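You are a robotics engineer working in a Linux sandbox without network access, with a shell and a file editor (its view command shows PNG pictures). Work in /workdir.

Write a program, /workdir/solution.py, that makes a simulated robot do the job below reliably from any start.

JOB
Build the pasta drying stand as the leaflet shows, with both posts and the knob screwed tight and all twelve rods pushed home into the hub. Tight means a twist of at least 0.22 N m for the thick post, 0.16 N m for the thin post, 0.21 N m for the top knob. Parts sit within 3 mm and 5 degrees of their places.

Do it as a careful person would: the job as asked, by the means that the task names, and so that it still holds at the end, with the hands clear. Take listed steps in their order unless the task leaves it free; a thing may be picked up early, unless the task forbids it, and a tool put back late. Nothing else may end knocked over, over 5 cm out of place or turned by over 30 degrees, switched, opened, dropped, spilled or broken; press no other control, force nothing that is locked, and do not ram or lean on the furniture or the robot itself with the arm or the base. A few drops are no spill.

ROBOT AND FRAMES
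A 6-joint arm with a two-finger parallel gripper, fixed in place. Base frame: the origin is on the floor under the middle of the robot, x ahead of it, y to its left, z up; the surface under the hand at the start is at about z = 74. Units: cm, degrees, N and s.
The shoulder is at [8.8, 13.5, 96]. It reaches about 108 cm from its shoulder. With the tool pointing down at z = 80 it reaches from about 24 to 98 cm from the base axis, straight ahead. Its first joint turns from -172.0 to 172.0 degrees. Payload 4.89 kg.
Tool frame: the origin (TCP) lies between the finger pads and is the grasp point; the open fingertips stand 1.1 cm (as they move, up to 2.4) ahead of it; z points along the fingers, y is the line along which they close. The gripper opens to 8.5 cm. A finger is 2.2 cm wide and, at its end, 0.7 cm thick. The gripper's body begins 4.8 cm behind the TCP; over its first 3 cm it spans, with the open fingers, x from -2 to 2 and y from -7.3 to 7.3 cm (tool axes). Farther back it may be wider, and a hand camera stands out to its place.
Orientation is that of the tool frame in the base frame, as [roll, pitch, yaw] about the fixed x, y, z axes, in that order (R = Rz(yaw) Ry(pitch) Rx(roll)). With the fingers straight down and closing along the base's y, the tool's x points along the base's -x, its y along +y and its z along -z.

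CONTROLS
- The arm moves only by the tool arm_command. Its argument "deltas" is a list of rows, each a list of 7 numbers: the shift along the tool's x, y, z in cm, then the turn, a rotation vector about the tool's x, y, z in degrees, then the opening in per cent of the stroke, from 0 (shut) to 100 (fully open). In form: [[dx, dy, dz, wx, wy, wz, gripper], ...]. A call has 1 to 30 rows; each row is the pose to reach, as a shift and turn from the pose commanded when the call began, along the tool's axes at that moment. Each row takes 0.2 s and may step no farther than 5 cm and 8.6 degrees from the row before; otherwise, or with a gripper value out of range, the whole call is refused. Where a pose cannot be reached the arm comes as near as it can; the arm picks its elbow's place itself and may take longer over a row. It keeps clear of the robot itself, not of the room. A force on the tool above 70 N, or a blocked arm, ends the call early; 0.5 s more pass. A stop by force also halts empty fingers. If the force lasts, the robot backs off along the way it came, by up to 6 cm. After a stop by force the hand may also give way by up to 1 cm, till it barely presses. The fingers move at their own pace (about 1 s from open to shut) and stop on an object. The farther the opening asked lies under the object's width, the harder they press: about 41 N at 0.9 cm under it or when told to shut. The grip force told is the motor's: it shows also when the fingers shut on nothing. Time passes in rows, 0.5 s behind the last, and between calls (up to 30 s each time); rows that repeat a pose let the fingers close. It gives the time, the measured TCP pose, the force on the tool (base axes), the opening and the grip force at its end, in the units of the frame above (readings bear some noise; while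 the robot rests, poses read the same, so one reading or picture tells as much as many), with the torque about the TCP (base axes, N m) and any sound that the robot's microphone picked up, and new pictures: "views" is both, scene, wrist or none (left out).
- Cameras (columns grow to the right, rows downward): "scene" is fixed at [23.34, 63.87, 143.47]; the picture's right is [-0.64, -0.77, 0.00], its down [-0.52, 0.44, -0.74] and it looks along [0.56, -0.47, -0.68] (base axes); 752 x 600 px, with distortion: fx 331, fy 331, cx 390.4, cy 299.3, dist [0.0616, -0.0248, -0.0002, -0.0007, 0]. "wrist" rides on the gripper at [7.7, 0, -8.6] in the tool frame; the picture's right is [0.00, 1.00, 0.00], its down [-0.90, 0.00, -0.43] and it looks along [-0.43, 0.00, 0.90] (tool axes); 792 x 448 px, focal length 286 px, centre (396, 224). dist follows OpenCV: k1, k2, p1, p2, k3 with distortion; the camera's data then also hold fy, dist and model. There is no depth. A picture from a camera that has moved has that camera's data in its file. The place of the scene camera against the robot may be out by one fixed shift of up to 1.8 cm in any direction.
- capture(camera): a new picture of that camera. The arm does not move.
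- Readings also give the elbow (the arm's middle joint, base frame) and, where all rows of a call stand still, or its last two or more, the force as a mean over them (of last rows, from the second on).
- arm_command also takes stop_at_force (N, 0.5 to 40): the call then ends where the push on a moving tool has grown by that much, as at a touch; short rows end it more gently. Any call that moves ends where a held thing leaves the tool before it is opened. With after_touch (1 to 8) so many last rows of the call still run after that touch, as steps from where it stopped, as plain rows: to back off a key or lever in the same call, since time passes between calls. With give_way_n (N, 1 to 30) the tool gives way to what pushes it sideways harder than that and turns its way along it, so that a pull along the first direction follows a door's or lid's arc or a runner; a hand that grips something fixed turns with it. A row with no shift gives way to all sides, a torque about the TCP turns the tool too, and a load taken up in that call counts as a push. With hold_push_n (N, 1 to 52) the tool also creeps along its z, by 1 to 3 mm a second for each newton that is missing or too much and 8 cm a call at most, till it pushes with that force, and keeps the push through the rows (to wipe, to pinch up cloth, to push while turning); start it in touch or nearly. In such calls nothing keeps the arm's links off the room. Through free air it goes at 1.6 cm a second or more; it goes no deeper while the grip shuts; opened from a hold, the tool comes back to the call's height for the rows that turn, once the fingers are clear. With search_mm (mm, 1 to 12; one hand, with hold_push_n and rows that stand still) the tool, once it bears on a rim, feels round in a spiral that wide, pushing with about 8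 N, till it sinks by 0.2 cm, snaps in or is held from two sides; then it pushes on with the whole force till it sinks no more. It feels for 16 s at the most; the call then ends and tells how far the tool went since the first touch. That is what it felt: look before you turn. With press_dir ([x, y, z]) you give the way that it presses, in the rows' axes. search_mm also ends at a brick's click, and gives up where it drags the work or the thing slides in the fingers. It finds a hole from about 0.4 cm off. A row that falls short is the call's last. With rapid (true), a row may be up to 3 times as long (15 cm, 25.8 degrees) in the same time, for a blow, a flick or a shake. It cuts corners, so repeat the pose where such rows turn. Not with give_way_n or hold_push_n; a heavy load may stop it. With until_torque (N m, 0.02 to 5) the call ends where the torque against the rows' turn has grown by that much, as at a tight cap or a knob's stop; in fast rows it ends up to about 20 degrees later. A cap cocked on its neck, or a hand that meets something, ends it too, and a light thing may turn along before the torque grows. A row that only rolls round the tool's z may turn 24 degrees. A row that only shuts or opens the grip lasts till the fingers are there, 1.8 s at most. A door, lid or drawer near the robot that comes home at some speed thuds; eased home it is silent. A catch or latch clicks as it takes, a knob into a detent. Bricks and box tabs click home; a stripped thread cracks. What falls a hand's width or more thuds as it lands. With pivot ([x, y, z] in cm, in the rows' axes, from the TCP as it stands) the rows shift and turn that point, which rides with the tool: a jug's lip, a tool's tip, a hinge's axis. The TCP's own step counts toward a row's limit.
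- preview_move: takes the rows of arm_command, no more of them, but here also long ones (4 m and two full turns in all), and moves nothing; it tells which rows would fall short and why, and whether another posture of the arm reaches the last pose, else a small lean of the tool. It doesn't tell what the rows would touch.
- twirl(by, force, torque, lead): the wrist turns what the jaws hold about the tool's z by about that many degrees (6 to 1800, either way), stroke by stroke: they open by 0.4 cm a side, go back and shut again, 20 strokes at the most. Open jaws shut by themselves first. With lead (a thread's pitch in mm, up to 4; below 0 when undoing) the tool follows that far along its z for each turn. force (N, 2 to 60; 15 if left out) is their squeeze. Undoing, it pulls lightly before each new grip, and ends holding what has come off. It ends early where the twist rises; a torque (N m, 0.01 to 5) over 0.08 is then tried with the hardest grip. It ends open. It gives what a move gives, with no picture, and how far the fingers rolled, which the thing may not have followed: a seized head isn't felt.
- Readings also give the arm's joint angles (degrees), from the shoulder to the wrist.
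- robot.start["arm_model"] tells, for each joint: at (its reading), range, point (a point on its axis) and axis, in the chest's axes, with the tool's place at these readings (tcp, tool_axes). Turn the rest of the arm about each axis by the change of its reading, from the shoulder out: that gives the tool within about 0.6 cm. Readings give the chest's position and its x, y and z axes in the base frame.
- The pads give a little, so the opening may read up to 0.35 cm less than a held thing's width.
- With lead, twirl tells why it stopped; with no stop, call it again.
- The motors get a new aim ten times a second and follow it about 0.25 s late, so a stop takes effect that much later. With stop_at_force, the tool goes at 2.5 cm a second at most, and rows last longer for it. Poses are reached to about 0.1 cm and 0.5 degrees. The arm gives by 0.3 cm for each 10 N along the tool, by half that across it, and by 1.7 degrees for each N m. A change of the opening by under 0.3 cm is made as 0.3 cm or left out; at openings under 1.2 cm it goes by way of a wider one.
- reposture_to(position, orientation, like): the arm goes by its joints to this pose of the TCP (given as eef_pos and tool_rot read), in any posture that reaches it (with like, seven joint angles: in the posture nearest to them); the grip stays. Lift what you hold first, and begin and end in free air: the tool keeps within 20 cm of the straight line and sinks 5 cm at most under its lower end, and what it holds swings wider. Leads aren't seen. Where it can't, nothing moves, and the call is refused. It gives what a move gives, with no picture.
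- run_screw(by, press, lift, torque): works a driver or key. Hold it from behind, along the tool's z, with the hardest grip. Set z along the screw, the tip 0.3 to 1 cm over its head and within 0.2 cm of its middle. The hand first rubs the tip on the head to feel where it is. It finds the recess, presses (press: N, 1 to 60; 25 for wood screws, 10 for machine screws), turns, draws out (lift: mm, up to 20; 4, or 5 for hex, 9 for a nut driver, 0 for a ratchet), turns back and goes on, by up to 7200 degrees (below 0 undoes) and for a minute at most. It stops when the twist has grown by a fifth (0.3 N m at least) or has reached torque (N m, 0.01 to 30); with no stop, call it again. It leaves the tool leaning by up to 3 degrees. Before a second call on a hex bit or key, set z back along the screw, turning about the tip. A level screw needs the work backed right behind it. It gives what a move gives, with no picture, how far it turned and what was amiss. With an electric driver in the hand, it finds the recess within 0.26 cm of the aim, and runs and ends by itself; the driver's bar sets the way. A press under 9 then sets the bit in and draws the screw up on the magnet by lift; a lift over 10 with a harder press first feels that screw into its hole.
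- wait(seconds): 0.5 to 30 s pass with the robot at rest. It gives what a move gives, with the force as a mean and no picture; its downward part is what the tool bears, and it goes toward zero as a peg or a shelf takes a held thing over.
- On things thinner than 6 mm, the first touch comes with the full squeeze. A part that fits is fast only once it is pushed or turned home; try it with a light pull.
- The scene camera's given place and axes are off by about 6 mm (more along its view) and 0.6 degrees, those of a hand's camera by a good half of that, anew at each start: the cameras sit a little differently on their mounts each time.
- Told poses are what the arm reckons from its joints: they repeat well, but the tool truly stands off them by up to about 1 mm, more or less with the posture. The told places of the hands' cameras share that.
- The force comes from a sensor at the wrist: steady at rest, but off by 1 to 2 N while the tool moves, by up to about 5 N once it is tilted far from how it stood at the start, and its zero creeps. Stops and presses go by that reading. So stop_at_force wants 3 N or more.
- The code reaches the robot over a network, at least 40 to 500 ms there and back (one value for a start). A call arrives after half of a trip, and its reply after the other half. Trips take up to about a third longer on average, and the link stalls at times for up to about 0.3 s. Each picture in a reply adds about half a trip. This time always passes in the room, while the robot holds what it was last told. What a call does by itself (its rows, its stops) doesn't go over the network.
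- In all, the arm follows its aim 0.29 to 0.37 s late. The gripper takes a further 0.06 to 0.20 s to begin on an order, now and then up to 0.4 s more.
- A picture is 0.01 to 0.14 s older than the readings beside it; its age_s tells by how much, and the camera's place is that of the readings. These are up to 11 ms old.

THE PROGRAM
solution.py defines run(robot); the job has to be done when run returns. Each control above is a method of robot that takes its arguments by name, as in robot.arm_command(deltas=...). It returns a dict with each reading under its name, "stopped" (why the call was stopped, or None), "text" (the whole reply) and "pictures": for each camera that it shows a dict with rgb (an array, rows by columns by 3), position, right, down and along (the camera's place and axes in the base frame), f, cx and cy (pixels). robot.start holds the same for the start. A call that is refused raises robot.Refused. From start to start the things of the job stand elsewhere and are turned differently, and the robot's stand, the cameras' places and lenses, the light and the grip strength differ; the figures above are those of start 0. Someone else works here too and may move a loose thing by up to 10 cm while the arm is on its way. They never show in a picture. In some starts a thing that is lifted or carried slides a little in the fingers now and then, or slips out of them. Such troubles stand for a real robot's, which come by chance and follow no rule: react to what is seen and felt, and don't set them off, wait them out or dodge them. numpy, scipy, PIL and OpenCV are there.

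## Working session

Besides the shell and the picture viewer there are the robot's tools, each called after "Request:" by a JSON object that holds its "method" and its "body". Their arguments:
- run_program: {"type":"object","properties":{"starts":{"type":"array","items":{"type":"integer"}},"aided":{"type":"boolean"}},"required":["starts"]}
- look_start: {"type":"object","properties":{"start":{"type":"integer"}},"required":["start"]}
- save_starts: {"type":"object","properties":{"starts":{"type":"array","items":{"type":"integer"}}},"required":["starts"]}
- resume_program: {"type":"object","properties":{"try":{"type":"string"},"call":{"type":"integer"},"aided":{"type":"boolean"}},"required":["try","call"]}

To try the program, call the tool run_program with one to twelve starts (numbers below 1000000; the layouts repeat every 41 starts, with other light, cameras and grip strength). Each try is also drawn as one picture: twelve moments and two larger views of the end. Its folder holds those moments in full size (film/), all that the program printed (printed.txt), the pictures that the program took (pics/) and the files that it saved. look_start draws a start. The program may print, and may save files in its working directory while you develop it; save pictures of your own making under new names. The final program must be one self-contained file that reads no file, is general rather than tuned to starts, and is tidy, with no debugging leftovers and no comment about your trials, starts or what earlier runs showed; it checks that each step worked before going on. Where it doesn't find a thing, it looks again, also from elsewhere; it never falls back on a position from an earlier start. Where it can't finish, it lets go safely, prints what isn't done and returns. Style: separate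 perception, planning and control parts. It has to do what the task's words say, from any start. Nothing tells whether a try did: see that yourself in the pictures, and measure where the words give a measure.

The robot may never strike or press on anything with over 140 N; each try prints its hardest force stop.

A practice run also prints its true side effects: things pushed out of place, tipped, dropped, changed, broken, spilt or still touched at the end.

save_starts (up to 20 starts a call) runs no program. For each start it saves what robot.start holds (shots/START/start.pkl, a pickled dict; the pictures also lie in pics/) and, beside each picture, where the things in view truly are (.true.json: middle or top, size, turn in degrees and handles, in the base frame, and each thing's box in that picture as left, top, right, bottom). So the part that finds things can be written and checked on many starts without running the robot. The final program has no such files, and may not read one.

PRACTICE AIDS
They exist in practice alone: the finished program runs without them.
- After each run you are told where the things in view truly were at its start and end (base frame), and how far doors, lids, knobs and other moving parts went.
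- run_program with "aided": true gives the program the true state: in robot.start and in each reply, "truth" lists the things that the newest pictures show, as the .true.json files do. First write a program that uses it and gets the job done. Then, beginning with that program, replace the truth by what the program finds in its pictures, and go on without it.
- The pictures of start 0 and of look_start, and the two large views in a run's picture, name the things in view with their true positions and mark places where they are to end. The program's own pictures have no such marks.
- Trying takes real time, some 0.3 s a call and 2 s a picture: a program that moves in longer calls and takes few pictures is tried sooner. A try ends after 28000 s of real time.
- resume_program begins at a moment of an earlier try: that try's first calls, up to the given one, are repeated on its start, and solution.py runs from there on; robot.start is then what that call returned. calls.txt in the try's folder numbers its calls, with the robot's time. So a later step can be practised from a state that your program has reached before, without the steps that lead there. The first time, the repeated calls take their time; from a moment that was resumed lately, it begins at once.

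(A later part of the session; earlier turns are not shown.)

```bash
cd /workdir; cat src/30_planning.py src/40_control.py
```

```text
# =============================================================================
# Planning
# =============================================================================

BASE_AXIS, SHOULDER_HEIGHT = np.array([6.0, 0.0, 0.0]), 96.0
UPPER_ARM, FOREARM, WRIST_OFFSET, WRIST_LINK, HAND = 42.5, 39.2, 13.4, 10.0, 24.2
BODY = [Solid(upright(BASE_AXIS + Z * 50), np.array([13, 13, 50]), True),       # the robot's pedestal
        Solid(upright([-11, -15, 90]), np.array([4.5, 4.5, 90]), True)]         # the mast that stands on it
MAST_BEARING = -85.0     # the hand clears the mast up to here at any reach
ROLL_LIMIT = 171.0
MARGIN = 2.0             # the robot passes things at this distance where it can
STANDOFF = 9.0           # the hand looks at a part from this far behind its grasp
LET_GO = 4.0             # it draws back this far from a part that it has set in place
LIFT = Z * 3.0           # a part leaves the table, and comes back to it, by this step
HOVER = 1.2              # a held part waits this far before its stud or hole


def wrist_axes(places, pointing):
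    """The wrist's centre, the normal of the arm's plane and the direction of the last wrist link."""
    centre = places - HAND * pointing
    reach = np.maximum(norm(flat(centre - BASE_AXIS), axis=-1), WRIST_OFFSET)
    left = heading(azimuth(centre - BASE_AXIS) - np.degrees(np.arcsin(WRIST_OFFSET / reach)) + 90)
    return centre, left, unit(np.cross(pointing, left))


def roll_of(places, turns):
    """The angle of the arm's last joint."""
    link, front = wrist_axes(places, turns[..., 2])[2], -turns[..., 0]
    return np.degrees(np.arctan2(dot(np.cross(link, front), turns[..., 2]), dot(link, front)))


def rolled(places, pointing, roll):
    """Tool orientations with the fingers pointing a given way and the last joint at a given angle."""
    link, a = wrist_axes(places, pointing)[2], np.radians(roll)[..., None]
    x = -link * np.cos(a) - np.cross(pointing, link) * np.sin(a)
    return np.stack([x, np.cross(pointing, x), pointing], axis=-1)


def arm_spheres(places, turns):
    """Spheres that cover the arm's links at tool poses, their radii, and which poses are in reach."""
    pointing = turns[..., 2]
    centre, left, link = wrist_axes(places, pointing)
    shoulder = BASE_AXIS + Z * SHOULDER_HEIGHT
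    wrist = centre - WRIST_LINK * link - WRIST_OFFSET * left
    span = norm(wrist - shoulder, axis=-1, keepdims=True)
    way = (wrist - shoulder) / span
    foot = (span ** 2 + UPPER_ARM ** 2 - FOREARM ** 2) / (2 * span)
    elbow = shoulder + way * foot + np.cross(way, left) * np.sqrt(np.maximum(UPPER_ARM ** 2 - foot ** 2, 0))
    reached = ((span[:, 0] < UPPER_ARM + FOREARM - 0.45) & (span[:, 0] > 22) & (abs(dot(pointing, left)) < 0.85)
               & (abs(roll_of(places, turns)) <= ROLL_LIMIT))
    links = [((shoulder + elbow) / 2 + 13.5 * left, elbow + 13.5 * left, 4, 6.5),
             (elbow + 8 * left, elbow, 2, 6.8), (elbow, wrist, 14, 6.9),
             (wrist - 1.5 * left, centre - WRIST_LINK * link, 4, 5.2),
             (centre - (WRIST_LINK + 2) * link, centre, 4, 5.3),
             (centre - 2 * pointing, places - 9.5 * pointing, 6, 4.7)]
    spheres = np.stack([a + (b - a) * t for a, b, n, _ in links for t in np.linspace(0, 1, n)], axis=1)
    return spheres, np.concatenate([np.full(n, r) for _, _, n, r in links]), reached


def hand_spheres(opening):
    """Spheres in the tool frame that cover the fingers and the camera, and their radii."""
    points, radii = [np.array([8.2, 0, -9.7]), np.array([4.5, 0, -11.5])], [3.9, 3.0]
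    for spans in finger_boxes(opening):
        ticks = [np.linspace(low, high, int((high - low) / 1.6) + 2) for low, high in spans]
        corners = list(product(*ticks))
        points += corners
        radii += [0.0 if spans[0][1] < 1.5 else 0.6] * len(corners)
    return np.array(points), np.array(radii)


def clearance(places, turns, opening, solids, load=None):
    """The least gap between the robot, with what it holds, and the solids; -9 where out of reach."""
    spheres, radii, reached = arm_spheres(places, turns)
    points, sizes = hand_spheres(opening)
    if load is not None:
        shell = load.shell()
        points, sizes = np.vstack([points, shell]), np.append(sizes, np.zeros(len(shell)))
    gaps = np.full(len(places), 9.0)
    hand = places[:, None] + points @ np.swapaxes(turns, 1, 2)
    for centres, margins in ((spheres, radii), (hand, sizes)):
        middle = centres.mean(axis=1)
        extent = norm(centres - middle[:, None], axis=-1).max(axis=1) + margins.max() + 3
        for solid in solids:
            near = reached & (solid.distance(middle) < extent)
            if near.any():
                gaps[near] = np.minimum(gaps[near], (solid.distance(centres[near]) - margins).min(axis=1))
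        gaps[(centres[..., 2] - margins).min(axis=1) < TABLE + 0.05] = -1
    return np.where(reached, gaps, -9.0)


def unpack(poses):
    return np.array([pose.p for pose in poses]), np.array([pose.R for pose in poses])


def between(start, goal, step, degrees=7.5):
    """Poses along a straight line, start left out, on which the last joint keeps within its range."""
    first, last = roll_of(*unpack([start, goal]))
    count = int(np.ceil(max(norm(goal.p - start.p) / step, 1)))
    while True:
        t = np.linspace(0, 1, count + 1)
        places = start.p + (goal.p - start.p) * t[:, None]
        pointing = unit(start.R[:, 2] + (goal.R[:, 2] - start.R[:, 2]) * t[:, None])
        turns = rolled(places, pointing, first + (last - first) * t)
        widest = norm(turn_vector(np.swapaxes(turns[:-1], 1, 2) @ turns[1:]), axis=1).max()
        if widest <= degrees or count > 200:
            return [Pose(*pose) for pose in zip(places[1:], turns[1:])]
        count = max(count + 1, int(count * widest / degrees))


def carried(pose, shift, lean=0.0, roll=0.0):
    """A tool pose after a shift, with the last joint and the fingers' direction changed only as told."""
    place, joint = pose.p + shift, np.clip(roll_of(pose.p, pose.R) + roll, -ROLL_LIMIT + 0.1, ROLL_LIMIT - 0.1)
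    return Pose(place, rolled(place, unit(pose.R[:, 2] + lean), joint))


def detour(start, goal, free):
    """The corners of the shortest way with one plain step away from each end; or None."""
    def vias(end):
        shifts = [Z * rise for rise in (4, 8, 13, 19, 25, 32, 39)] + [-end.R[:, 2] * 8]
        shifts += [Z * rise + heading(azimuth(end.p - BASE_AXIS) + side) * far for rise, far, side
                   in product((3, 12, 22, 32), (8, 16), (180, 120, -120, 60, -60, 0))]
        return [(0.0, end)] + [(norm(shift) + 0.5 * norm(flat(shift)), carried(end, shift)) for shift in shifts]

    pairs = sorted(product(vias(start), vias(goal)), key=lambda ab: ab[0][0] + ab[1][0] + norm(ab[0][1].p - ab[1][1].p))
    known, tries = {start: True, goal: True}, 0
    for (_, a), (_, b) in pairs:
        for via, leg in ((a, (start, a)), (b, (b, goal))):
            if via not in known:
                known[via] = free(*leg)
        if known[a] and known[b]:
            if free(a, b):
                return [via for via in (a, b) if via not in (start, goal)] + [goal]
            tries += 1
            if tries > 200:
                break
    return None


def ramble(start, goal, free):
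    """The corners of a way found by random steps from both ends; or None."""
    random, trees = np.random.default_rng(0), ([[start]], [[goal]])
    for i in range(1500):
        own, other = trees[i % 2], trees[1 - i % 2]
        branch, size = own[random.integers(len(own))], random.uniform(0.3, 1.5)
        step = carried(branch[-1], size * random.normal([0, 0, 2], 6), size * random.normal(0, 0.15, 3),
                       size * random.normal(0, 20))
        if step.R[2, 2] > -0.5 or not free(branch[-1], step):
            continue
        own.append(branch + [step])
        link = min(other, key=lambda b: norm(b[-1].p - step.p))
        if free(step, link[-1]):
            way, corners = (own[-1] + link[::-1])[::1 if i % 2 == 0 else -1], []
            while len(way) > 1:
                way = way[max(k for k in range(1, len(way)) if k == 1 or free(way[0], way[k])):]
                corners.append(way[0])
            return corners
    return None


def route(start, goal, opening, solids, load=None):
    """The corners of a short, low way clear of the solids, the goal last; or None.

    The way keeps a margin; near an end that is tight itself, it need only be no tighter.
    """
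    ends = clearance(*unpack([start, goal]), opening, solids, load)
    if ends[1] < -2:
        return None

    def free(a, b, near):
        places, turns = unpack(between(a, b, 1.0, 5))
        away = norm(places[:, None] - [start.p, goal.p], axis=-1)
        need = np.maximum(ends, -0.3) - 0.15 + 0.2 * np.maximum(away - near, 0)
        gaps = clearance(places, turns, opening, solids, load)
        return np.all((gaps >= np.minimum(need.min(axis=1), MARGIN)) | (away[:, 0] < 1.1) & (ends[0] < -2))

    for search, near in ((detour, 0), (detour, 8), (ramble, 8)):
        corners = search(start, goal, partial(free, near=near))
        if corners:
            return corners
    return None


def way_out(pose, opening, solids):
    """The nearest pose in a straight line at which the open fingers are clear of a part between them; or None."""
    x, z = pose.R[:, 0], pose.R[:, 2]
    for shift in (-5 * z, -8 * z, 5.5 * x, -5.5 * x):
        gaps = clearance(*unpack([pose, *between(pose, pose.shifted(shift), 0.5)]), opening, solids)
        if gaps.min() > max(gaps[0] - 0.2, -1) and gaps[-1] > 1.2:
            return pose.shifted(shift)
    return None


@dataclass(frozen=True, eq=False)
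class Grasp:
    thing: Thing
    pose: Pose
    held: Thing          # the part in the tool frame
    opening: float       # on the way in
    width: float         # when shut on the part
    cost: float

    def carried_to(self, thing):
        """The same grasp on the part at a slightly different place."""
        R = swing(self.thing.axis, thing.axis)
        pose = Pose(thing.centre + R @ (self.pose.p - self.thing.centre), R @ self.pose.R)
        return replace(self, thing=thing, pose=pose)


def backed_off(pose, by):
    return pose.shifted(-pose.R[:, 2] * by)


def rim_pinch(yaw, flip, lean, height):
    """A tool pose, in the dish's frame, with the fingertips to both sides of its wall."""
    out, a = heading(yaw), np.radians(lean)
    z, x = -Z * np.cos(a) - out * np.sin(a), flip * np.cross(Z, out)
    return Pose(out * (6.75 + 0.22 * height) + Z * height - z * fingertip(0), np.column_stack([x, np.cross(z, x), z]))


def rim_grasps(dish):
    """Pinches of the dish's wall. A hand that leans more than the wall does tips the dish up as it shuts."""
    for yaw, flip, lean in product(range(0, 360, 15), (1, -1), DISH_SLOPE + np.arange(0, 43, 7)):
        height = max(0.8, 0.15 + 1.85 * np.sin(np.radians(lean)))
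        held = Thing(DISH, np.zeros(3), Z).moved(rim_pinch(yaw, flip, DISH_SLOPE, height).inverse())
        yield Grasp(dish, dish.frame @ rim_pinch(yaw, flip, lean, height), held, 2.2, 0.47, lean - DISH_SLOPE)


def top_grasps(thing):
    """Grasps from above of a standing part, the hub by its boss."""
    height, width = {THICK: (6.0, 3.6), THIN: (7.8, 2.8), HUB: (0, 3.8),
                     COLLAR: (0, 2.75), KNOB: (0.9, 3.25)}[thing.part]
    floor = HUB.length if thing.part is HUB else 0
    for yaw, lean in product(range(0, 360, 15), range(-50, 51, 10)):
        R = pointing_down(yaw, lean)
        tip = Z * max(height, floor + 0.15 + 1.12 * abs(R[2, 0])) + heading(yaw) * np.clip(lean / 60, -0.65, 0.65)
        pose = thing.frame @ Pose(tip - R[:, 2] * fingertip(width), R)
        yield Grasp(thing, pose, thing.moved(pose.inverse()), width + 1.7, width, max(0.2 * lean, -0.4 * lean))


def side_grasp(thing, height, front, lean, bank, cost):
    """A grasp across a lying part; the tool's -x heads along front times its axis."""
    width = 2 * thing.part.radius
    R = turn(thing.axis * bank) @ pointing_down(azimuth(front * thing.axis), lean)
    spot = thing.at(height)
    floor = max(TABLE, spot[2] - REST_DEPTH) if thing.part is ROD else TABLE
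    room = (spot[2] - floor - 0.15 - 1.12 * abs(R[2, 0]) - (width / 2 + 1.3) * abs(R[2, 1])) / -R[2, 2]
    past = min(1.0, room)
    pose = Pose(spot - R[:, 2] * (fingertip(width) - past), R)
    opening = width + (1.2 if thing.part is ROD else 1.8)
    return Grasp(thing, pose, thing.moved(pose.inverse()), opening, width, cost + 15 * (1 - past))


def grasps(thing):
    part = thing.part
    if part is DISH:
        return list(rim_grasps(thing))
    if not thing.lying:
        return list(top_grasps(thing))
    if part is ROD:
        return [side_grasp(rod, height, front, lean, bank,
                           2 * abs(height - 6.3) + 8 * (front > 0) + 0.3 * abs(lean) + 0.4 * abs(bank))
                for rod, height, front, lean, bank in product(
                    (thing, thing.reversed()), (6.3, 5.2, 7.4, 8.5, 10), (-1, 1),
                    (0, 12, -12, 22, -22, 32, -32, -42), (0, 15, -15))]
    return [side_grasp(thing, share * part.length, front, lean, bank,
                       (lean / 12) ** 2 + 0.5 * max(lean, 0) + 25 * (0.72 - share) + 0.4 * abs(bank))
            for share, front, lean, bank in product(
                (0.72, 0.5, 0.3), (1, -1), (-50, -45, -38, -30, -22, -11, 0, 11, 22, 30, 38), (0, 20, -20))]


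def strain(poses, gaps):
    """A cost for tool poses that are tight or near the last joint's limits."""
    return 12 * np.maximum(1.2 - gaps, 0) ** 2 + (abs(roll_of(*unpack(poses))) / 110) ** 3


def least_gap(poses, shifts, opening, solids):
    """The clearance of each pose, the least over some shifts of it."""
    places, turns = unpack(poses)
    return np.min([clearance(places + shift(turns), turns, opening, solids) for shift in shifts], axis=0)


def lead_of(target):
    """The shift from a part's place in the stand to where it waits just clear of its stud or hole."""
    return target.axis * (HOVER + (HOLE_DEPTH if target.part is ROD else stud_end(target.part) - level(target.part)))


def plan_placing(grasp, held, target, lead, solids):
    """The cost and the tool pose of the best way to set a part, given in the tool frame, at a target; or None."""
    hand = held.frame.inverse()
    first = azimuth(Z @ target.frame.R) - azimuth(hand.R @ (Z @ grasp.pose.R)) if target.lying else 0
    spins = np.arange(0, 360, ROD_FACET if target.lying else 10)
    poses = [target.frame @ upright(np.zeros(3), first + spin) @ hand for spin in spins]
    poses = [pose for pose in poses if angle(pose.R[:, 2], -Z) < 70]
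    if not poses:
        return None
    places, turns = unpack(poses)
    gaps = least_gap(poses, (lambda R: 0, lambda R: lead, lambda R: -LET_GO * R[..., 2]), grasp.opening, solids)
    rolling = abs(roll_of(places, turns) - roll_of(grasp.pose.p, grasp.pose.R))
    costs = strain(poses, gaps) + rolling / 90 + (angle(turns[..., 2], -Z) / 12) ** 2
    costs[gaps < 0.05] = np.inf
    return (costs.min(), poses[costs.argmin()]) if np.isfinite(costs.min()) else None


def plan_transfer(thing, target, lead, solids, pick_solids=None, failed=()):
    """The best grasp of a thing with which it can be set at a target, with the cost of it all; or None.

    Tool poses like those at which a grasp has failed come last.
    """
    options = grasps(thing)
    poses = [grasp.pose for grasp in options]
    gaps = least_gap(poses, [lambda R, by=by: -by * R[..., 2] for by in (0, 4, STANDOFF)],
                     options[0].opening, pick_solids or solids)
    costs = np.array([grasp.cost for grasp in options]) + strain(poses, gaps)
    places, turns = unpack(poses)
    for pose in failed:
        costs += 50 * (norm(places - pose.p, axis=1) < 3) * (angle(turns[..., 2], pose.R[:, 2]) < 13)
    best, least, tried = None, np.inf, 0
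    for i in np.argsort(costs):
        if costs[i] > least or tried > 25:
            break
        placing = gaps[i] >= 0.1 and plan_placing(options[i], options[i].held, target, lead, solids)
        tried += bool(placing)
        if placing and costs[i] + placing[0] < least:
            least = costs[i] + placing[0]
            best = replace(options[i], cost=least)
    return best


def roomy_spots(area, table, solids, most=5):
    """Places on the table, well apart, that are within easy reach and far from all things."""
    edge = (np.array(TABLE_SIZE) / 2 - abs(table.local(area)[:, :2])).min(axis=1)
    room = np.min([solid.distance(area + Z * 2) for solid in solids] + [edge], axis=0)
    merit, spots = np.minimum(room, 15) - 0.4 * np.maximum(abs(norm(flat(area - BASE_AXIS), axis=1) - 60) - 12, 0), []
    merit[room < 8] = -np.inf
    while len(spots) < most and np.isfinite(merit.max()):
        spots.append(area[merit.argmax()])
        merit[norm(area - spots[-1], axis=1) < 10] = -np.inf
    return spots


def laid_at(thing, spots):
    """The ways that a thing can rest at the spots without being tipped."""
    height = Z * (thing.part.radius if thing.lying else thing.part.length / 2)
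    ways = heading(np.arange(0, 360, 60)) if thing.lying else [Z]
    return [Thing.about(thing.part, spot + height, way) for spot, way in product(spots, ways)]


def plan_shift(thing, target, spots, solids, later_solids, limit):
    """A place to which a thing can be moved now and from which it can be taken to its target later; or None.

    Neither move may cost more than the limit.
    """
    best, least = None, np.inf
    for place in laid_at(thing, spots):
        onward = plan_transfer(place, target, lead_of(target), later_solids)
        there = onward and onward.cost < min(least, limit) and plan_transfer(thing, place, LIFT, solids)
        if there and there.cost < limit and onward.cost + 0.3 * there.cost < least:
            best, least = place, onward.cost + 0.3 * there.cost
    return best


def viewpoints(target, distance, leans, solids, opening, load=None):
    """Free tool poses that have a target near the middle of the picture, the least twisted first."""
    poses = []
    for lean, side in product(leans, (0, 40, -40, 80, -80, 120, -120, 155, -155)):
        R = pointing_down(azimuth(target - BASE_AXIS) + side, lean)
        poses.append(Pose(target - R @ [7.7 - 0.3 * distance, 0, 0.95 * distance - 8.6], R))
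    gaps = clearance(*unpack(poses), opening, solids, load)
    return [pose for pose, gap in zip(poses, gaps) if gap > 2]


def overview(bearing, radius):
    """A tool pose high over the table."""
    bearing = max(bearing, MAST_BEARING)
    return Pose(BASE_AXIS + heading(bearing) * radius + Z * (TABLE + 42), pointing_down(bearing, 5 * (radius > 70)))


# =============================================================================
# Control
# =============================================================================

STROKE = 8.5
GIVE = 0.012             # cm that the arm gives sideways for each newton
SCATTER = np.array([0.15, 0.15, 0.15, 0.5, 0.5, 0.5])     # how closely the tool reaches a commanded pose


class Mishap(Exception):
    """A step did not go as planned; it may be tried again."""


class Arm:
    """Moves the tool through poses in the base frame and keeps the newest readings."""

    def __init__(self, robot, camera):
        self.robot, self.camera = robot, camera
        self.reply = robot.start
        self.aim = self.pose       # the commanded pose, from which rows count
        self.opening = STROKE

    @property
    def pose(self):
        turns = Rotation.from_euler("xyz", self.reply["tool_rot"], degrees=True).as_matrix()
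        return Pose(np.array(self.reply["eef_pos"], float), turns)

    @property
    def width(self):
        return self.reply["grip_width"]

    @property
    def squeeze(self):
        return self.reply["grasp_force"]

    @property
    def roll(self):
        return self.reply["joint angles"][-1]

    @property
    def force(self):
        return np.array(self.reply["force"], float)

    @property
    def twist(self):
        return self.reply["torque"][2]

    @property
    def leant(self):
        """Whether a link of the arm touched something in the last move."""
        return "leant" in self.reply["text"]

    def send(self, rows, **options):
        """Runs rows of shift and turn at the present opening. Tells whether they ran to their end."""
        deltas = [[*map(float, row), 100 * min(self.opening, STROKE) / STROKE] for row in rows]
        self.reply = self.robot.arm_command(deltas=deltas, views="none", **options)
        self.aim = self.aim @ small_motion(np.array(rows[-1], float))
        if self.reply["stopped"] or norm(self.aim.p - self.pose.p) > 0.7:
            self.aim = self.pose
        return not self.reply["stopped"]

    def follow(self, poses, **options):
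        for i in range(0, len(poses), 30):
            steps = [self.aim.inverse() @ pose for pose in poses[i:i + 30]]
            if not self.send([[*step.p, *turn_vector(step.R)] for step in steps], **options):
                return False
        return True

    def travel(self, corners, step=4.5):
        """Goes through free air by straight legs, and keeps the reckoned aim from drifting."""
        poses = []
        for start, goal in zip([self.aim, *corners], corners):
            poses += between(start, goal, step) + [goal]
        if not self.follow(poses):
            raise Mishap(f"a move was stopped: {self.reply['stopped']}")
        miss = self.aim.inverse() @ self.pose
        miss = np.append(miss.p, turn_vector(miss.R))
        self.aim = self.aim @ small_motion(miss - 0.65 * np.clip(miss, -SCATTER, SCATTER))

    def feel(self, legs, force, **options):
        """Creeps through (pose, cm a row) legs. Tells whether a touch ended the move."""
        poses, start = [], self.aim
        for goal, step in legs:
            poses += between(start, goal, step, 2)
            start = goal
        return not self.follow(poses, stop_at_force=force, **options)

    def ease(self, direction, distance, step, force):
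        """Creeps along a direction, giving way to what pushes from the side."""
        self.feel([(self.aim.shifted(direction * distance), step)], force, give_way_n=1)
        self.aim = self.pose

    def bear(self, direction, unloaded, force):
        """Goes on in tiny steps, for a few millimetres at most. Tells whether it came to push with the force."""
        for _ in range(8):
            if (unloaded - self.force) @ direction > force:
                return True
            self.follow([self.aim.shifted(direction * 0.05)] * 3)
        return False

    def search(self, direction, push):
        """Feels round for a hole while pressing along a direction."""
        way = [float(c) for c in direction @ self.aim.R]
        self.send(np.zeros((3, 6)), hold_push_n=push, search_mm=5, press_dir=way)
        self.aim = self.pose

    def give_way(self, unloaded):
        """Follows the side push of a gripped thing that stands fast, till it has all but gone."""
        for _ in range(4):
            push = flat(self.force - unloaded)
            if norm(push) < 2:
                break
            self.follow([self.aim.shifted(GIVE * push)] * 2)

    def grip(self, opening):
        self.opening = max(opening, 0.0)
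        self.send(np.zeros((2, 6)))

    def look(self):
        picture = self.robot.capture(camera="wrist")["pictures"]["wrist"]
        return View(picture, self.pose, self.width, self.camera)

    def roll_to(self, roll, place):
        """Rolls the empty hand about its own axis and centres it on a place."""
        by = roll - self.roll
        turns = np.linspace(0, by, int(abs(by) / 23.5) + 2)
        if not self.send([[*self.aim.local(place), 0, 0, a] for a in turns]):
            raise Mishap(f"the hand could not turn back: {self.reply['stopped']}")

    def spin(self, degrees, torque):
        """Turns a held screw in. Tells whether it began to resist."""
        turns = np.linspace(0, degrees, int(degrees / 23) + 2)
        return not self.send([[0, 0, PITCH * a / 360, 0, 0, a] for a in turns], until_torque=torque)

    def wrench(self, degrees):
        """Turns a held screw on slowly and gives the torque with which it resists."""
        self.send([[0, 0, 0, 0, 0, a] for a in np.arange(2, degrees + 1, 2)])
        return self.twist
```

```bash
cd /workdir; sed -n 1,380p src/50_job.py
```

```text
# =============================================================================
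# Job
# =============================================================================

ATTEMPTS = 6
ROD_NUDGES = ((0, 0), (0, 0.15), (0, -0.15), (0.2, 0), (-0.2, 0))     # sideways and up


class Stuck(Exception):
    """The job cannot be finished."""


class Scene:
    """What is known of the table and the things on it."""

    def __init__(self):
        self.fixed = list(BODY)
        self.rests = []
        self.table = None
        self.loose = []
        self.foot = None
        self.built = [FOOT]
        self.tight = set()
        self.phase = None      # the azimuth of the hub's first hole
        self.filled = set()

    def set_table(self, table):
        self.table = table
        deep, wide = np.array(TABLE_SIZE) / 2
        self.fixed.append(box(table, (deep, deep + 50), (-wide - 100, wide + 100), (-TABLE, 150)))

    def add(self, thing):
        self.loose.append(thing)
        if thing.part is ROD and abs(thing.centre[2] - TABLE - REST_HEIGHT) < 0.15:
            cradle = upright(thing.centre, azimuth(thing.axis))
            self.rests.append(box(cradle, (-5.6, 5.6), (-2.7, 2.7), (-REST_HEIGHT, 0.1)))

    def forget(self, thing):
        self.loose = [other for other in self.loose if other is not thing]

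    def take_off(self, part):
        self.built.remove(part)
        self.tight.discard(part)

    def all(self, part):
        return [thing for thing in self.loose if thing.part is part]

    def mounted(self, part):
        return Thing(part, flat(self.foot) + Z * level(part), Z)

    def rod_in(self, hole):
        out = heading(self.phase + hole * 360 / RODS)
        return Thing(ROD, self.mounted(HUB).at(HOLE_HEIGHT) + out * HOLE_BOTTOM, out)

    def stand(self):
        if self.foot is None:
            return []
        stack = [self.mounted(part).slid(0 if part in self.tight else part.thread) for part in self.built]
        return stack + [self.rod_in(hole) for hole in self.filled]

    def above(self, part):
        """The solids of the stand that come after a part."""
        return solids_of(self.stand()[STACK.index(part) + 1:])

    def solids(self, but=None, rests=True):
        things = [thing for thing in self.loose if thing is not but] + self.stand()
        return self.fixed + self.rests * rests + obstacles_of(things)

    def solids_for(self, part):
        """The solids, the part's own left out, as they will stand when its turn comes."""
        count = STACK.index(part)
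        things = [thing for thing in self.loose if thing.part not in STACK[:count + 1]]
        return self.fixed + self.rests + obstacles_of(things + [self.mounted(below) for below in STACK[:count]])

    def screens(self, part):
        """The things that can hide a part."""
        return self.fixed + self.above(DISH) + solids_of(t for t in self.loose if t.part not in (part, ROD))

    def area(self, near=None, reach=80.0, rests=True):
        """Points on the table top, all over it or near a place, with or without those under the rod rests."""
        points = grid(self.table.p if near is None else near, reach, 0.5)
        points = points[np.all(abs(self.table.local(points)[:, :2]) < np.array(TABLE_SIZE) / 2 + 1, axis=1)]
        for rest in [] if rests else self.rests:
            points = points[rest.distance(points) > 0.1]
        return points

    def floors(self, near):
        """The heights over the table at which a part may have come to rest, anywhere or near a place."""
        heights = [0, REST_HEIGHT - ROD.radius]
        if near is not None and norm(flat(near - self.foot)) < 30:
            heights += [level(THICK) - TABLE, FOOT.seat + DISH.length]
            heights += [level(HUB) + HUB.length - TABLE] * (HUB in self.built)
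            heights += [level(HUB) + HOLE_HEIGHT + ROD.radius - TABLE] * bool(self.filled)
        return heights

    def roomy_spots(self, but):
        return roomy_spots(self.area()[::7], self.table, self.solids(but))

    def missing(self):
        """What is left to do, in words."""
        steps = [f"{part.name} not on" for part in STACK if part not in self.built]
        steps += [f"{part.name} not tight" for part in self.built if part.twist and part not in self.tight]
        return steps + [f"{RODS - len(self.filled)} rods not home"] * (len(self.filled) < RODS)


@dataclass
class Load:
    """A part in the hand, in the tool frame, as it was taken up and as it is now."""
    grasp: Grasp
    taken: Thing
    seemed: Thing        # how the camera alone placed it then
    agreement: float     # how well the picture bore it out then
    now: Thing


class Builder:
    def __init__(self, robot):
        self.camera = Camera()
        self.arm = Arm(robot, self.camera)
        self.scene = Scene()
        self.load = None
        self.hole = None     # the hole that is being filled
        self.failed = []     # tool poses that the hand could not get to

    def target(self, part):
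        return self.scene.rod_in(self.hole) if part is ROD else self.scene.mounted(part)

    # ---- getting about ------------------------------------------------------

    def go(self, goal, opening=None):
        """Takes the hand, and what it holds, to a pose by a free way. The fingers narrow first and widen last."""
        arm, scene = self.arm, self.scene
        held = self.load and self.load.now
        top = [box(scene.table, (-100, 100), (-100, 100), (-10, 0))] if scene.table else []
        corners = route(arm.aim, goal, arm.width, scene.solids() + top, held)
        if corners is None:
            raise Mishap("there is no free way")
        arm.opening = min(arm.opening, opening or STROKE)
        arm.travel(corners, 3.5 if held else 4.5)
        if norm(arm.pose.p - goal.p) > 1.5:
            raise Mishap("the arm fell short")
        if opening and opening > arm.opening:
            arm.grip(opening)

    def draw_back(self):
        """Takes the open fingers straight off whatever is between them."""
        out = way_out(self.arm.aim, self.arm.width, self.scene.solids())
        if out:
            self.arm.travel([out], 2)

    def past_load(self, view):
        """The same picture, but known to be partly hidden by the held part."""
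        view = copy(view)
        view.hand = view.hand + (self.load.now.moved(view.tool).solids() if self.load else [])
        return view

    def look_from(self, poses, most):
        """Pictures from some of the poses, skipping those that can't be reached."""
        views = []
        for pose in poses:
            try:
                self.go(pose, None if self.load else STROKE)
            except Mishap:
                if self.load:
                    self.check_grip()
                continue
            views.append(self.past_load(self.arm.look()))
            if len(views) == most:
                break
        return views

    def look_over(self, place, sides, radius):
        """Pictures from high up, at some angles to either side of a place's bearing."""
        return self.look_from([overview(azimuth(place - BASE_AXIS) + side, radius) for side in sides], len(sides))

    def look_at(self, target, distance, most, leans=(0, 15, 30), apart=70):
        """Pictures of a place from different sides."""
        poses = []
        for pose in viewpoints(target, distance, leans, self.scene.solids(), STROKE, self.load and self.load.now):
            if all(angle(flat(pose.R[:, 0]), flat(other.R[:, 0])) > apart for other in poses):
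                poses.append(pose)
        return self.look_from(poses, most)

    def look_closely(self, target, distance, most, **options):
        views = self.look_at(target, distance, most, **options) or self.look_at(target, distance + 12, most)
        if not views:
            raise Mishap("no viewpoint can be reached")
        return views

    # ---- finding things -----------------------------------------------------

    def survey(self):
        """Finds the table, the leaflet, the foot and the loose parts."""
        arm, scene = self.arm, self.scene
        start = arm.aim.p
        arm.travel([Pose(flat(start) + Z * max(start[2], TABLE + 40), arm.aim.R)])
        views = self.look_over(start, (0,), 55)
        self.camera.tint = views[0].table[1:]
        views += self.look_over(start, (25, -30), 55)
        middle = find_table(views, start).p
        views += self.look_over(middle, (-32, -5, 25), 44)
        scene.set_table(find_table(views, middle))
        views += self.look_over(scene.table.p, (-37, -14, 11, 33), 78)
        leaflet = find_leaflet(views, scene.area()[::4])
        if leaflet is None:
            views += self.look_over(scene.table.p, (40, 20, 0, -20, -40), 42)
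            leaflet = find_leaflet(views, scene.area()[::2])
        if leaflet is None:
            raise Stuck("the leaflet was not found")
        scene.fixed += leaflet_solids(leaflet)
        views += self.locate_foot(views)
        for part in (ROD, *STACK[1:]):
            floors = scene.floors(None) if part is ROD else [0]
            for thing in find_parts(views, part, scene.area(rests=False), scene.screens(part), part.count, floors):
                scene.add(thing)
        for part in (*STACK[1:], ROD):
            while len(scene.all(part)) < part.count:
                self.seek(part)

    def locate_foot(self, views):
        """Measures the foot, and the camera's mount by it, from close by. Gives those pictures."""
        scene = self.scene
        for _ in range(3):
            for foot in candidates(views, FOOT, scene.area()[::3], FOOT.length / 2, False, scene.fixed, 2):
                close = self.look_closely(foot.at(FOOT.length), 30, 3)
                for some in (close, close + views):
                    foot, = calibrate(self.camera, some, [foot], scene.fixed)
                if fit(close, foot, ON_TABLE, scene.fixed, reach=0.4)[1] > 0.5:
                    scene.foot = foot.base
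                    return close
                self.camera.error = np.zeros(6)
            views = self.look_over(scene.table.p, (35, 10, -15, -40), 62)
        raise Stuck("the marble foot was not found")

    def seek(self, part, near=None):
        """Looks for a part that isn't where it was, first near a place, then all over the table."""
        scene = self.scene
        rounds = [(lambda: self.look_at(flat(near) + Z * TABLE, 38, 3), near, 25)] * (near is not None)
        rounds += [(lambda: self.look_over(scene.table.p, (50, 20, -10, -40), 50), None, 80),
                   (lambda: self.look_over(scene.table.p, (-37, -14, 11, 33), 78), None, 80),
                   (lambda: self.look_at(scene.foot, 32, 4, leans=(35, 20)), scene.foot, 30)]
        views, known = [], [thing for thing in scene.loose + scene.stand() if thing.part is part]
        for look, middle, reach in rounds:
            views += look()
            if not views:
                continue
            for thing in find_parts(views, part, scene.area(middle, reach), scene.screens(part), len(known) + 1,
                                    scene.floors(middle), fallen=True):
                if all(other.solids()[0].distance(thing.centre) > 0.4 for other in known):
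                    scene.add(thing)
                    return thing
        raise Stuck(f"the {part.name} was not found")

    def stand_in_place(self, view):
        """Whether a picture agrees with where the stand is taken to be."""
        scene = self.scene
        base = scene.mounted(DISH if DISH in scene.built else FOOT)
        screens = scene.fixed + scene.above(base.part)
        if len(find_edges(view, base, 0.1, screens).points) < 25:
            return True
        seen, support = fit([view], base, ON_TABLE, screens)
        return support > 0.35 and seen.apart(base) < 0.6

    def locate_stand(self):
        """Finds the stand again, in case it was moved."""
        scene = self.scene
        base = scene.mounted(DISH if DISH in scene.built else FOOT)
        views = self.look_closely(base.centre, 42, 3)
        seen, support = fit(views, base, ON_TABLE, scene.fixed + scene.above(base.part))
        if support < 0.4 or seen.apart(base) > 0.6:
            guesses = candidates(views, base.part, scene.area(base.base, 15), base.centre[2] - TABLE, False, most=3)
            seen, support = max((fit(views, guess, ON_TABLE) for guess in guesses or [base]), key=lambda f: f[1])
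        if support < 0.4:
            raise Mishap("the stand is out of sight")
        if seen.apart(base) > 0.3:
            scene.foot = flat(seen.base) + Z * TABLE

    def measure_holes(self):
        scene = self.scene
        views = self.look_closely(scene.mounted(HUB).centre, 22, 2, leans=(30, 40), apart=30)
        hub, support = fit(views, scene.mounted(HUB), ON_TABLE, scene.above(HUB), reach=0.5)
        scene.phase = hole_phase(views, hub, scene.above(HUB))
        if scene.phase is None or support < 0.4:
            self.locate_stand()
            raise Mishap("the hub's holes cannot be made out")
        scene.foot = flat(hub.base) + Z * TABLE

    def inspect(self, place):
        """Looks for a part at its place in the stand. Gives it as it is seen, or None."""
        views = self.look_closely(place.centre, 18 + 1.5 * place.part.radius, 2, leans=(25, 35, 10), apart=30)
        seen, support = fit_mounted(views, place, self.scene.screens(ROD) if place.part is ROD else ())
        return seen if support > 0.45 else None

    def resight(self, thing, view):
        """Measures a loose thing anew. Gives None, and forgets it, if it has gone."""
        scene = self.scene
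        seen, support = fit_loose(view, thing, scene.screens(thing.part))
        scene.forget(thing)
        if support < 0.55:
            return None
        if seen.lying and seen.part.stud:
            seen = right_way_round([view], seen)
        scene.loose.append(seen)
        return seen

    # ---- taking and holding -------------------------------------------------

    def plan(self, thing, place=None):
        """A grasp with which a thing can be set into the stand or, if one is given, at a place on the table."""
        scene, target = self.scene, place or self.target(thing.part)
        return plan_transfer(thing, target, LIFT if place else lead_of(target), scene.solids(thing),
                             scene.solids(thing, rests=thing.part is not ROD), self.failed)

    def take(self, thing, place=None):
        """Grips a thing in such a way that it can be set at its place."""
        arm, scene, part = self.arm, self.scene, thing.part
        for _ in range(ATTEMPTS):
            grasp = self.plan(thing, place)
            if grasp is None:
                raise Mishap(f"the {part.name} is out of reach")
            self.go(backed_off(grasp.pose, STANDOFF), grasp.opening)
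            seen = self.resight(thing, arm.look())
            if seen and seen.apart(thing) < 0.8:
                break
            thing = seen or self.seek(part, thing.centre)
        else:
            raise Mishap(f"the {part.name} does not stay put")
        grasp = grasp.carried_to(seen if seen.axis @ grasp.thing.axis > 0 else seen.reversed())
        arm.travel([backed_off(grasp.pose, STANDOFF - 2)])
        arm.feel([(backed_off(grasp.pose, 1), 0.5), (grasp.pose, 0.25)], 5)
        there, support = fit_loose(arm.look(), grasp.thing, scene.screens(part))
        scene.forget(seen)
        blocked = arm.leant or norm(arm.pose.p - grasp.pose.p) > 0.4
        if blocked or support < 0.4 or there.apart(grasp.thing) > 0.6:
            self.failed += [grasp.pose] * bool(blocked)
            arm.travel([backed_off(grasp.pose, STANDOFF)])
            self.seek(part, thing.centre)
            raise Mishap(f"the {part.name} is not between the fingers")
        arm.grip(0)
        view = arm.look()
        if part is DISH:
            taken = seemed = fit_held(view, grasp.held)
        else:
            taken = fit([view], there, ON_TABLE, scene.screens(part), reach=0.4)[0].moved(view.tool.inverse())
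            seemed = fit_held(view, taken)
        self.load = Load(grasp, taken, seemed, held_agreement(view, taken), taken)
        self.check_grip()

    def pick(self, thing, place=None):
        self.take(thing, place)
        self.arm.travel([self.arm.aim.shifted(LIFT)], 1.5)

    def holds(self):
        return -0.45 < self.arm.width - self.load.grasp.width < 0.4 and self.arm.width > 0.2

    def check_grip(self):
        if not self.holds():
            raise Mishap(f"the {self.load.now.part.name} is not in the hand")

    def check_load(self, view):
        """Measures how the held part has slid in the fingers. Gives how far since the last look."""
        load, last = self.load, self.load.now
        self.check_grip()
        if held_agreement(view, last) > load.agreement - 0.15:
            return 0.0
        seems = refit_held(view, load.seemed)
        if seems is None:
            raise Mishap(f"the {last.part.name} cannot be made out in the hand")
        load.now = Thing(seems.part, load.taken.base + seems.base - load.seemed.base,
                         unit(load.taken.axis + seems.axis - load.seemed.axis))
        return load.now.apart(last)

    def bringing(self, target):
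        """The tool pose, turned as little as may be, that has the held part at a target."""
        held, turns = self.load.now, self.arm.aim.R
        R = swing(turns @ held.axis, target.axis) @ turns
        return Pose(target.base - R @ held.base, R)

    def placing(self, target, lead):
        """The best tool pose that has the held part at a target; or None."""
```

```bash
cd /workdir; sed -n 380,730p src/50_job.py
```

```text
        """The best tool pose that has the held part at a target; or None."""
        load = self.load
        plan = plan_placing(load.grasp, load.now, target, lead, self.scene.solids(rests=target.part is not ROD))
        return plan and plan[1]

    def hover(self, target, lead):
        """Brings the held part to a step before a target. Gives the tool pose at the target."""
        self.check_grip()
        pose = self.placing(target, lead)
        if pose is None:
            raise Mishap(f"the {target.part.name} cannot reach its place as it is held")
        self.go(pose.shifted(lead))
        return pose

    def present(self):
        """Brings the held part just before its place in the stand and gives the picture from there."""
        part, located = self.load.now.part, False
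        for _ in range(ATTEMPTS):
            self.hover(self.target(part), lead_of(self.target(part)))
            view = self.arm.look()
            if self.check_load(view) > 0.6:
                continue
            if located or self.stand_in_place(self.past_load(view)):
                return view
            self.locate_stand()
            located = True
        raise Mishap(f"the {part.name} keeps sliding in the fingers")

    def release(self, back=LET_GO):
        arm = self.arm
        arm.grip(self.load.grasp.opening)
        self.load = None
        arm.travel([backed_off(arm.aim, back)], 2)

    def set_down(self, place):
        """Lowers the held part at a place till it touches, and leaves it there."""
        pose = self.hover(place, LIFT)
        self.arm.feel([(pose.shifted(Z * 1.0), 0.4), (pose.shifted(-Z * 0.5), 0.15)], 4)
        self.check_grip()
        self.scene.loose.append(place)
        self.release(STANDOFF)

    def put_back(self):
        """Sets the held part down where it was taken from, or else at a roomy place."""
        thing = self.load.grasp.thing
        for place in (thing, *laid_at(thing, self.scene.roomy_spots(thing))):
            if self.placing(place, LIFT):
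                return self.set_down(place)
        raise Stuck(f"the {thing.part.name} cannot be set down")

    def shift(self, thing, limit=np.inf):
        """Moves a thing to a roomy place, if that is easy enough. Tells whether it did."""
        scene, part = self.scene, thing.part
        place = plan_shift(thing, self.target(part), scene.roomy_spots(thing), scene.solids(thing),
                           scene.solids_for(part), limit)
        if place:
            self.pick(thing, place)
            self.set_down(place)
        return bool(place)

    def make_handy(self, part):
        """Moves a part, or one that is in its way, if it would be hard to mount from where it lies."""
        scene, target = self.scene, self.scene.mounted(part)
        thing = (scene.all(part) or [self.seek(part)])[0]
        direct = plan_transfer(thing, target, lead_of(target), scene.solids_for(part))
        if direct:
            if direct.cost > (36 if thing.lying else 15) and part is not DISH:
                self.shift(thing, direct.cost - 5)
        elif not self.shift(thing):
            others = [other for other in scene.loose if other.part not in (part, ROD)]
            others = [other for other in others if norm(other.centre - thing.centre) < 15]
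            if not any(map(self.shift, sorted(others, key=lambda other: norm(other.centre - thing.centre)))):
                raise Stuck(f"the {part.name} is out of reach")
            self.make_handy(part)

    # ---- the stack ----------------------------------------------------------

    def mount(self, part):
        """Sets a part on the stand, screws it tight if it has a thread, and checks how it sits."""
        scene = self.scene
        if part not in scene.built:
            self.put_on(part)
        if part.twist and part not in scene.tight:
            self.screw(part)
        seen = self.inspect(scene.mounted(part))
        if seen is None:
            scene.take_off(part)
            raise Mishap(f"the {part.name} is not on the stand")
        if seen.base[2] > level(part) + 0.35:
            scene.tight.discard(part)
            raise Mishap(f"the {part.name} sits too high")

    def put_on(self, part):
        """Takes a part and lowers it over the stud on top of the stand."""
        arm, scene = self.arm, self.scene
        self.make_handy(part)
        self.pick(scene.all(part)[0])
        self.present()
        seated, stud = self.bringing(scene.mounted(part)), stud_end(part) - level(part)

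        def height():
            self.check_grip()
            return arm.pose.p[2] - seated.p[2]

        arm.travel([seated.shifted(Z * (stud + HOVER - 0.5))], 1)
        arm.feel([(seated.shifted(Z * (stud - 0.5)), 0.2)], 4)
        for bound in (height() > stud - 0.4, True, True, True):
            if bound:
                arm.search(-Z, 6)
            if height() > stud - 0.4:
                break
            down = Pose(flat(arm.aim.p) + Z * (seated.p[2] + part.thread), seated.R)
            legs = [(down.shifted(Z * 0.5), 0.4)] * int(height() > part.thread + 0.7)
            arm.feel(legs + [(down.shifted(-Z * 0.7), 0.15)], 4)
            if height() < part.thread + 0.35:
                scene.built.append(part)
                self.release()
                return
        arm.travel([arm.aim.shifted(Z * (stud + HOVER - height()))], 1)
        raise Mishap(f"the {part.name} did not go over the stud")

    def screw(self, part):
        """Runs a threaded part down stroke by stroke and tightens it."""
        arm, scene, width = self.arm, self.scene, 2 * part.radius
        place = scene.mounted(part).at(part.length + {THICK: 0.2, THIN: 2.1, KNOB: -0.6}[part])
        lowest, pinch = place[2] - 0.6, 0.35
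        start = Pose(place, rolled(place, -Z, np.array(-160.0)))
        before = way_out(start, width + 1.4, scene.solids())
        if before is None:
            raise Stuck(f"the {part.name} cannot be reached from above")
        self.go(before, width + 1.4)
        arm.feel([(start, 0.5)], 5)
        for _ in range(14):
            unloaded = arm.force
            arm.grip(width - pinch)
            if arm.squeeze < 12:
                pinch += 0.3
                arm.grip(width - pinch)
            if arm.squeeze < 12 or abs(arm.width - width) > 0.5:
                scene.take_off(part)
                raise Mishap(f"the {part.name} is not on its stud")
            arm.give_way(unloaded)
            place = arm.aim.p
            resists = arm.spin(160 - arm.roll, 0.6 * part.twist)
            if not resists:
                arm.give_way(unloaded)
                place = flat(arm.aim.p) + Z * max(arm.aim.p[2], lowest)
            arm.grip(width + 1.0)
            if resists:
                arm.roll_to(-70, place)
                if self.tighten(part):
                    scene.tight.add(part)
                    self.draw_back()
                    return
            arm.roll_to(-160, place)
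        raise Stuck(f"the {part.name} does not get tight")

    def tighten(self, part):
        """Turns on with a harder and harder grip, whose slip limits the twist. Tells whether it is tight."""
        arm, width = self.arm, 2 * part.radius
        unloaded, zero = arm.force, arm.twist
        for squeeze in (0.6, 0.85, 1.3, 1.3):
            arm.grip(width - squeeze)
            twists = []
            for _ in range(4):
                arm.give_way(unloaded)
                twists.append(arm.wrench(6) - zero)
            twist = sorted(twists)[-2]
            if not 0.3 < twist / part.twist < 1.35:
                break
        arm.grip(width + 1.4)
        return twist > 1.1 * part.twist

    # ---- the rods -----------------------------------------------------------

    def fill(self, count):
        """Sets rods in till so many are home."""
        while len(self.scene.filled) < count:
            self.pick(self.choose_rod())
            self.insert_rod()

    def choose_rod(self):
        """Gives the rod nearest the stand and chooses a hole next in the row for it.

        Holes at the limit of reach come first, and those whose rods would hang over loose ones last.
        """
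        scene = self.scene
        rods = sorted(scene.all(ROD) or [self.seek(ROD)], key=lambda rod: norm(rod.centre - scene.foot))
        holes = {(hole + side) % RODS for hole in scene.filled for side in (1, -1)} - scene.filled or range(RODS)

        def rank(hole):
            end = flat(scene.rod_in(hole).at(ROD.length))
            crowding = sum(np.exp(-norm(end - flat(rod.centre)) / 5) for rod in rods)
            return crowding - 0.1 * max(norm(end - BASE_AXIS) - 95, 0)

        for rod, self.hole in product(rods, sorted(holes, key=rank)):
            if self.plan(rod):
                return rod
        raise Stuck("no rod can be brought to the next hole")

    def line_up(self):
        """Brings the held rod before its hole. Gives the tool pose at which it will be home."""
        for _ in range(3):
            view, target = self.present(), self.target(ROD)
            left = np.cross(Z, target.axis)
            aside = hole_offset(view, target.at(HOLE_DEPTH), target.axis)
            if aside is None:
                return self.bringing(target)
            if abs(aside) < 0.4:
                tip = fit_held(view, self.load.now, IN_PINCH).base - self.load.now.base
                return self.bringing(target).shifted(left * (aside - left @ view.tool.R @ tip))
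            self.scene.phase += np.degrees(aside / HUB.radius)
        raise Mishap("the hole is not where it should be")

    def insert_rod(self):
        arm, home, out = self.arm, self.line_up(), self.target(ROD).axis
        for sideways, up in ROD_NUDGES:
            line = home.shifted(np.cross(Z, out) * sideways + Z * up)
            arm.travel([line.shifted(out * (HOLE_DEPTH + 0.3))], 1)
            unloaded = arm.force
            arm.ease(-out, 1.4, 0.05, 6)
            if self.push_home(home, out, unloaded):
                self.scene.filled.add(self.hole)
                self.release()
                return
            back = arm.aim.R @ self.load.now.axis * (HOLE_DEPTH + 0.6 - (arm.pose.p - home.p) @ out)
            arm.feel([(arm.aim.shifted(back), 0.15)], 10)
        arm.travel([home.shifted(out * (HOLE_DEPTH + HOVER))], 1)
        raise Mishap("the rod did not go into its hole")

    def push_home(self, home, out, unloaded):
        """Pushes on a held rod whose end is in its hole. Tells whether it bears on the bottom."""
        arm = self.arm

        def short():
            self.check_grip()
            return (arm.pose.p - home.p) @ out

        for _ in range(3):
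            if not -1.2 < short() < HOLE_DEPTH - 0.5:
                break
            arm.ease(-out, max(short(), 0) + 0.4, 0.06, 4)
            if short() < 0.5 and arm.bear(-out, unloaded, 3) and short() < 0.35:
                return True
        return False

    def check_rods(self):
        """Looks at the rods from above, pushes home any that stands out and replaces any that has gone."""
        scene = self.scene
        for _ in range(4):
            self.fill(RODS)
            views, proud = self.look_closely(scene.mounted(HUB).centre, 30, 3), {}
            for hole in range(RODS):
                place = scene.rod_in(hole)
                rod, support = fit_mounted(views, place, solids_of(scene.stand()[:len(STACK)]))
                if support < 0.45:
                    scene.filled.remove(hole)
                elif (rod.at(ROD.length) - place.at(ROD.length)) @ place.axis > 0.18:
                    proud[hole] = rod
            if len(scene.filled) == RODS and not proud:
                return
            for self.hole, rod in proud.items():
                self.press_in(rod)
        raise Stuck("a rod does not stay home")

    def press_in(self, rod):
        """Grips a rod that stands out of its hole and pushes it home."""
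        scene, place = self.scene, self.target(ROD)
        scene.filled.remove(self.hole)
        scene.loose.append(rod)
        try:
            self.take(rod)
            self.push_home(self.bringing(place), place.axis, self.arm.force)
        finally:
            scene.loose = [thing for thing in scene.loose if thing.apart(rod) > 3]
            scene.filled.add(self.hole)
            self.let_go()

    # ---- the whole ----------------------------------------------------------

    def persist(self, step, *arguments):
        """Runs a step, and again after a mishap."""
        for attempt in range(ATTEMPTS):
            try:
                if attempt:
                    self.recover()
                return step(*arguments)
            except Mishap as mishap:
                print(f"Trying again: {mishap}.")
        raise Stuck("a step failed again and again")

    def let_go(self):
        """Opens the fingers, unless they are open, and draws them back."""
        arm, load, self.load = self.arm, self.load, None
        if load or arm.opening < arm.width - 0.1:
            arm.grip(max(arm.width + 1.4, load.grasp.opening if load else 0))
        self.draw_back()

    def recover(self):
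        """Frees the hand: puts back what it holds, or finds the part that it has lost."""
        scene, load, where = self.scene, self.load, self.arm.pose.p
        if load and self.holds():
            self.put_back()
            return
        self.let_go()
        if load:
            part = load.now.part
            if norm(where - self.target(part).centre) > 14 or not self.inspect(self.target(part)):
                self.seek(part, where)
            elif part is ROD:
                scene.filled.add(self.hole)
            else:
                scene.built.append(part)

    def build(self):
        self.survey()
        self.persist(self.mount, DISH)
        for part in STACK[2:]:
            self.persist(self.make_handy, part)
        for part in STACK[2:]:
            self.persist(self.mount, part)
        self.persist(self.measure_holes)
        for count in range(1, RODS + 1):
            self.persist(self.fill, count)
        self.persist(self.check_rods)

    def withdraw(self):
        """Lets go of whatever is held, on the table if it can, and clears the work."""
        arm = self.arm
        try:
            if self.load and self.holds():
                self.put_back()
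            self.let_go()
            self.go(overview(azimuth(arm.aim.p - BASE_AXIS), 48), STROKE)
        except (Mishap, Stuck, arm.robot.Refused) as trouble:
            print(f"The hand could not be cleared: {trouble}.")


def run(robot):
    builder = Builder(robot)
    try:
        builder.build()
    except (Stuck, Mishap, robot.Refused) as trouble:
        print(f"Not finished, as {trouble}: {', '.join(builder.scene.missing())}.")
    builder.withdraw()
```

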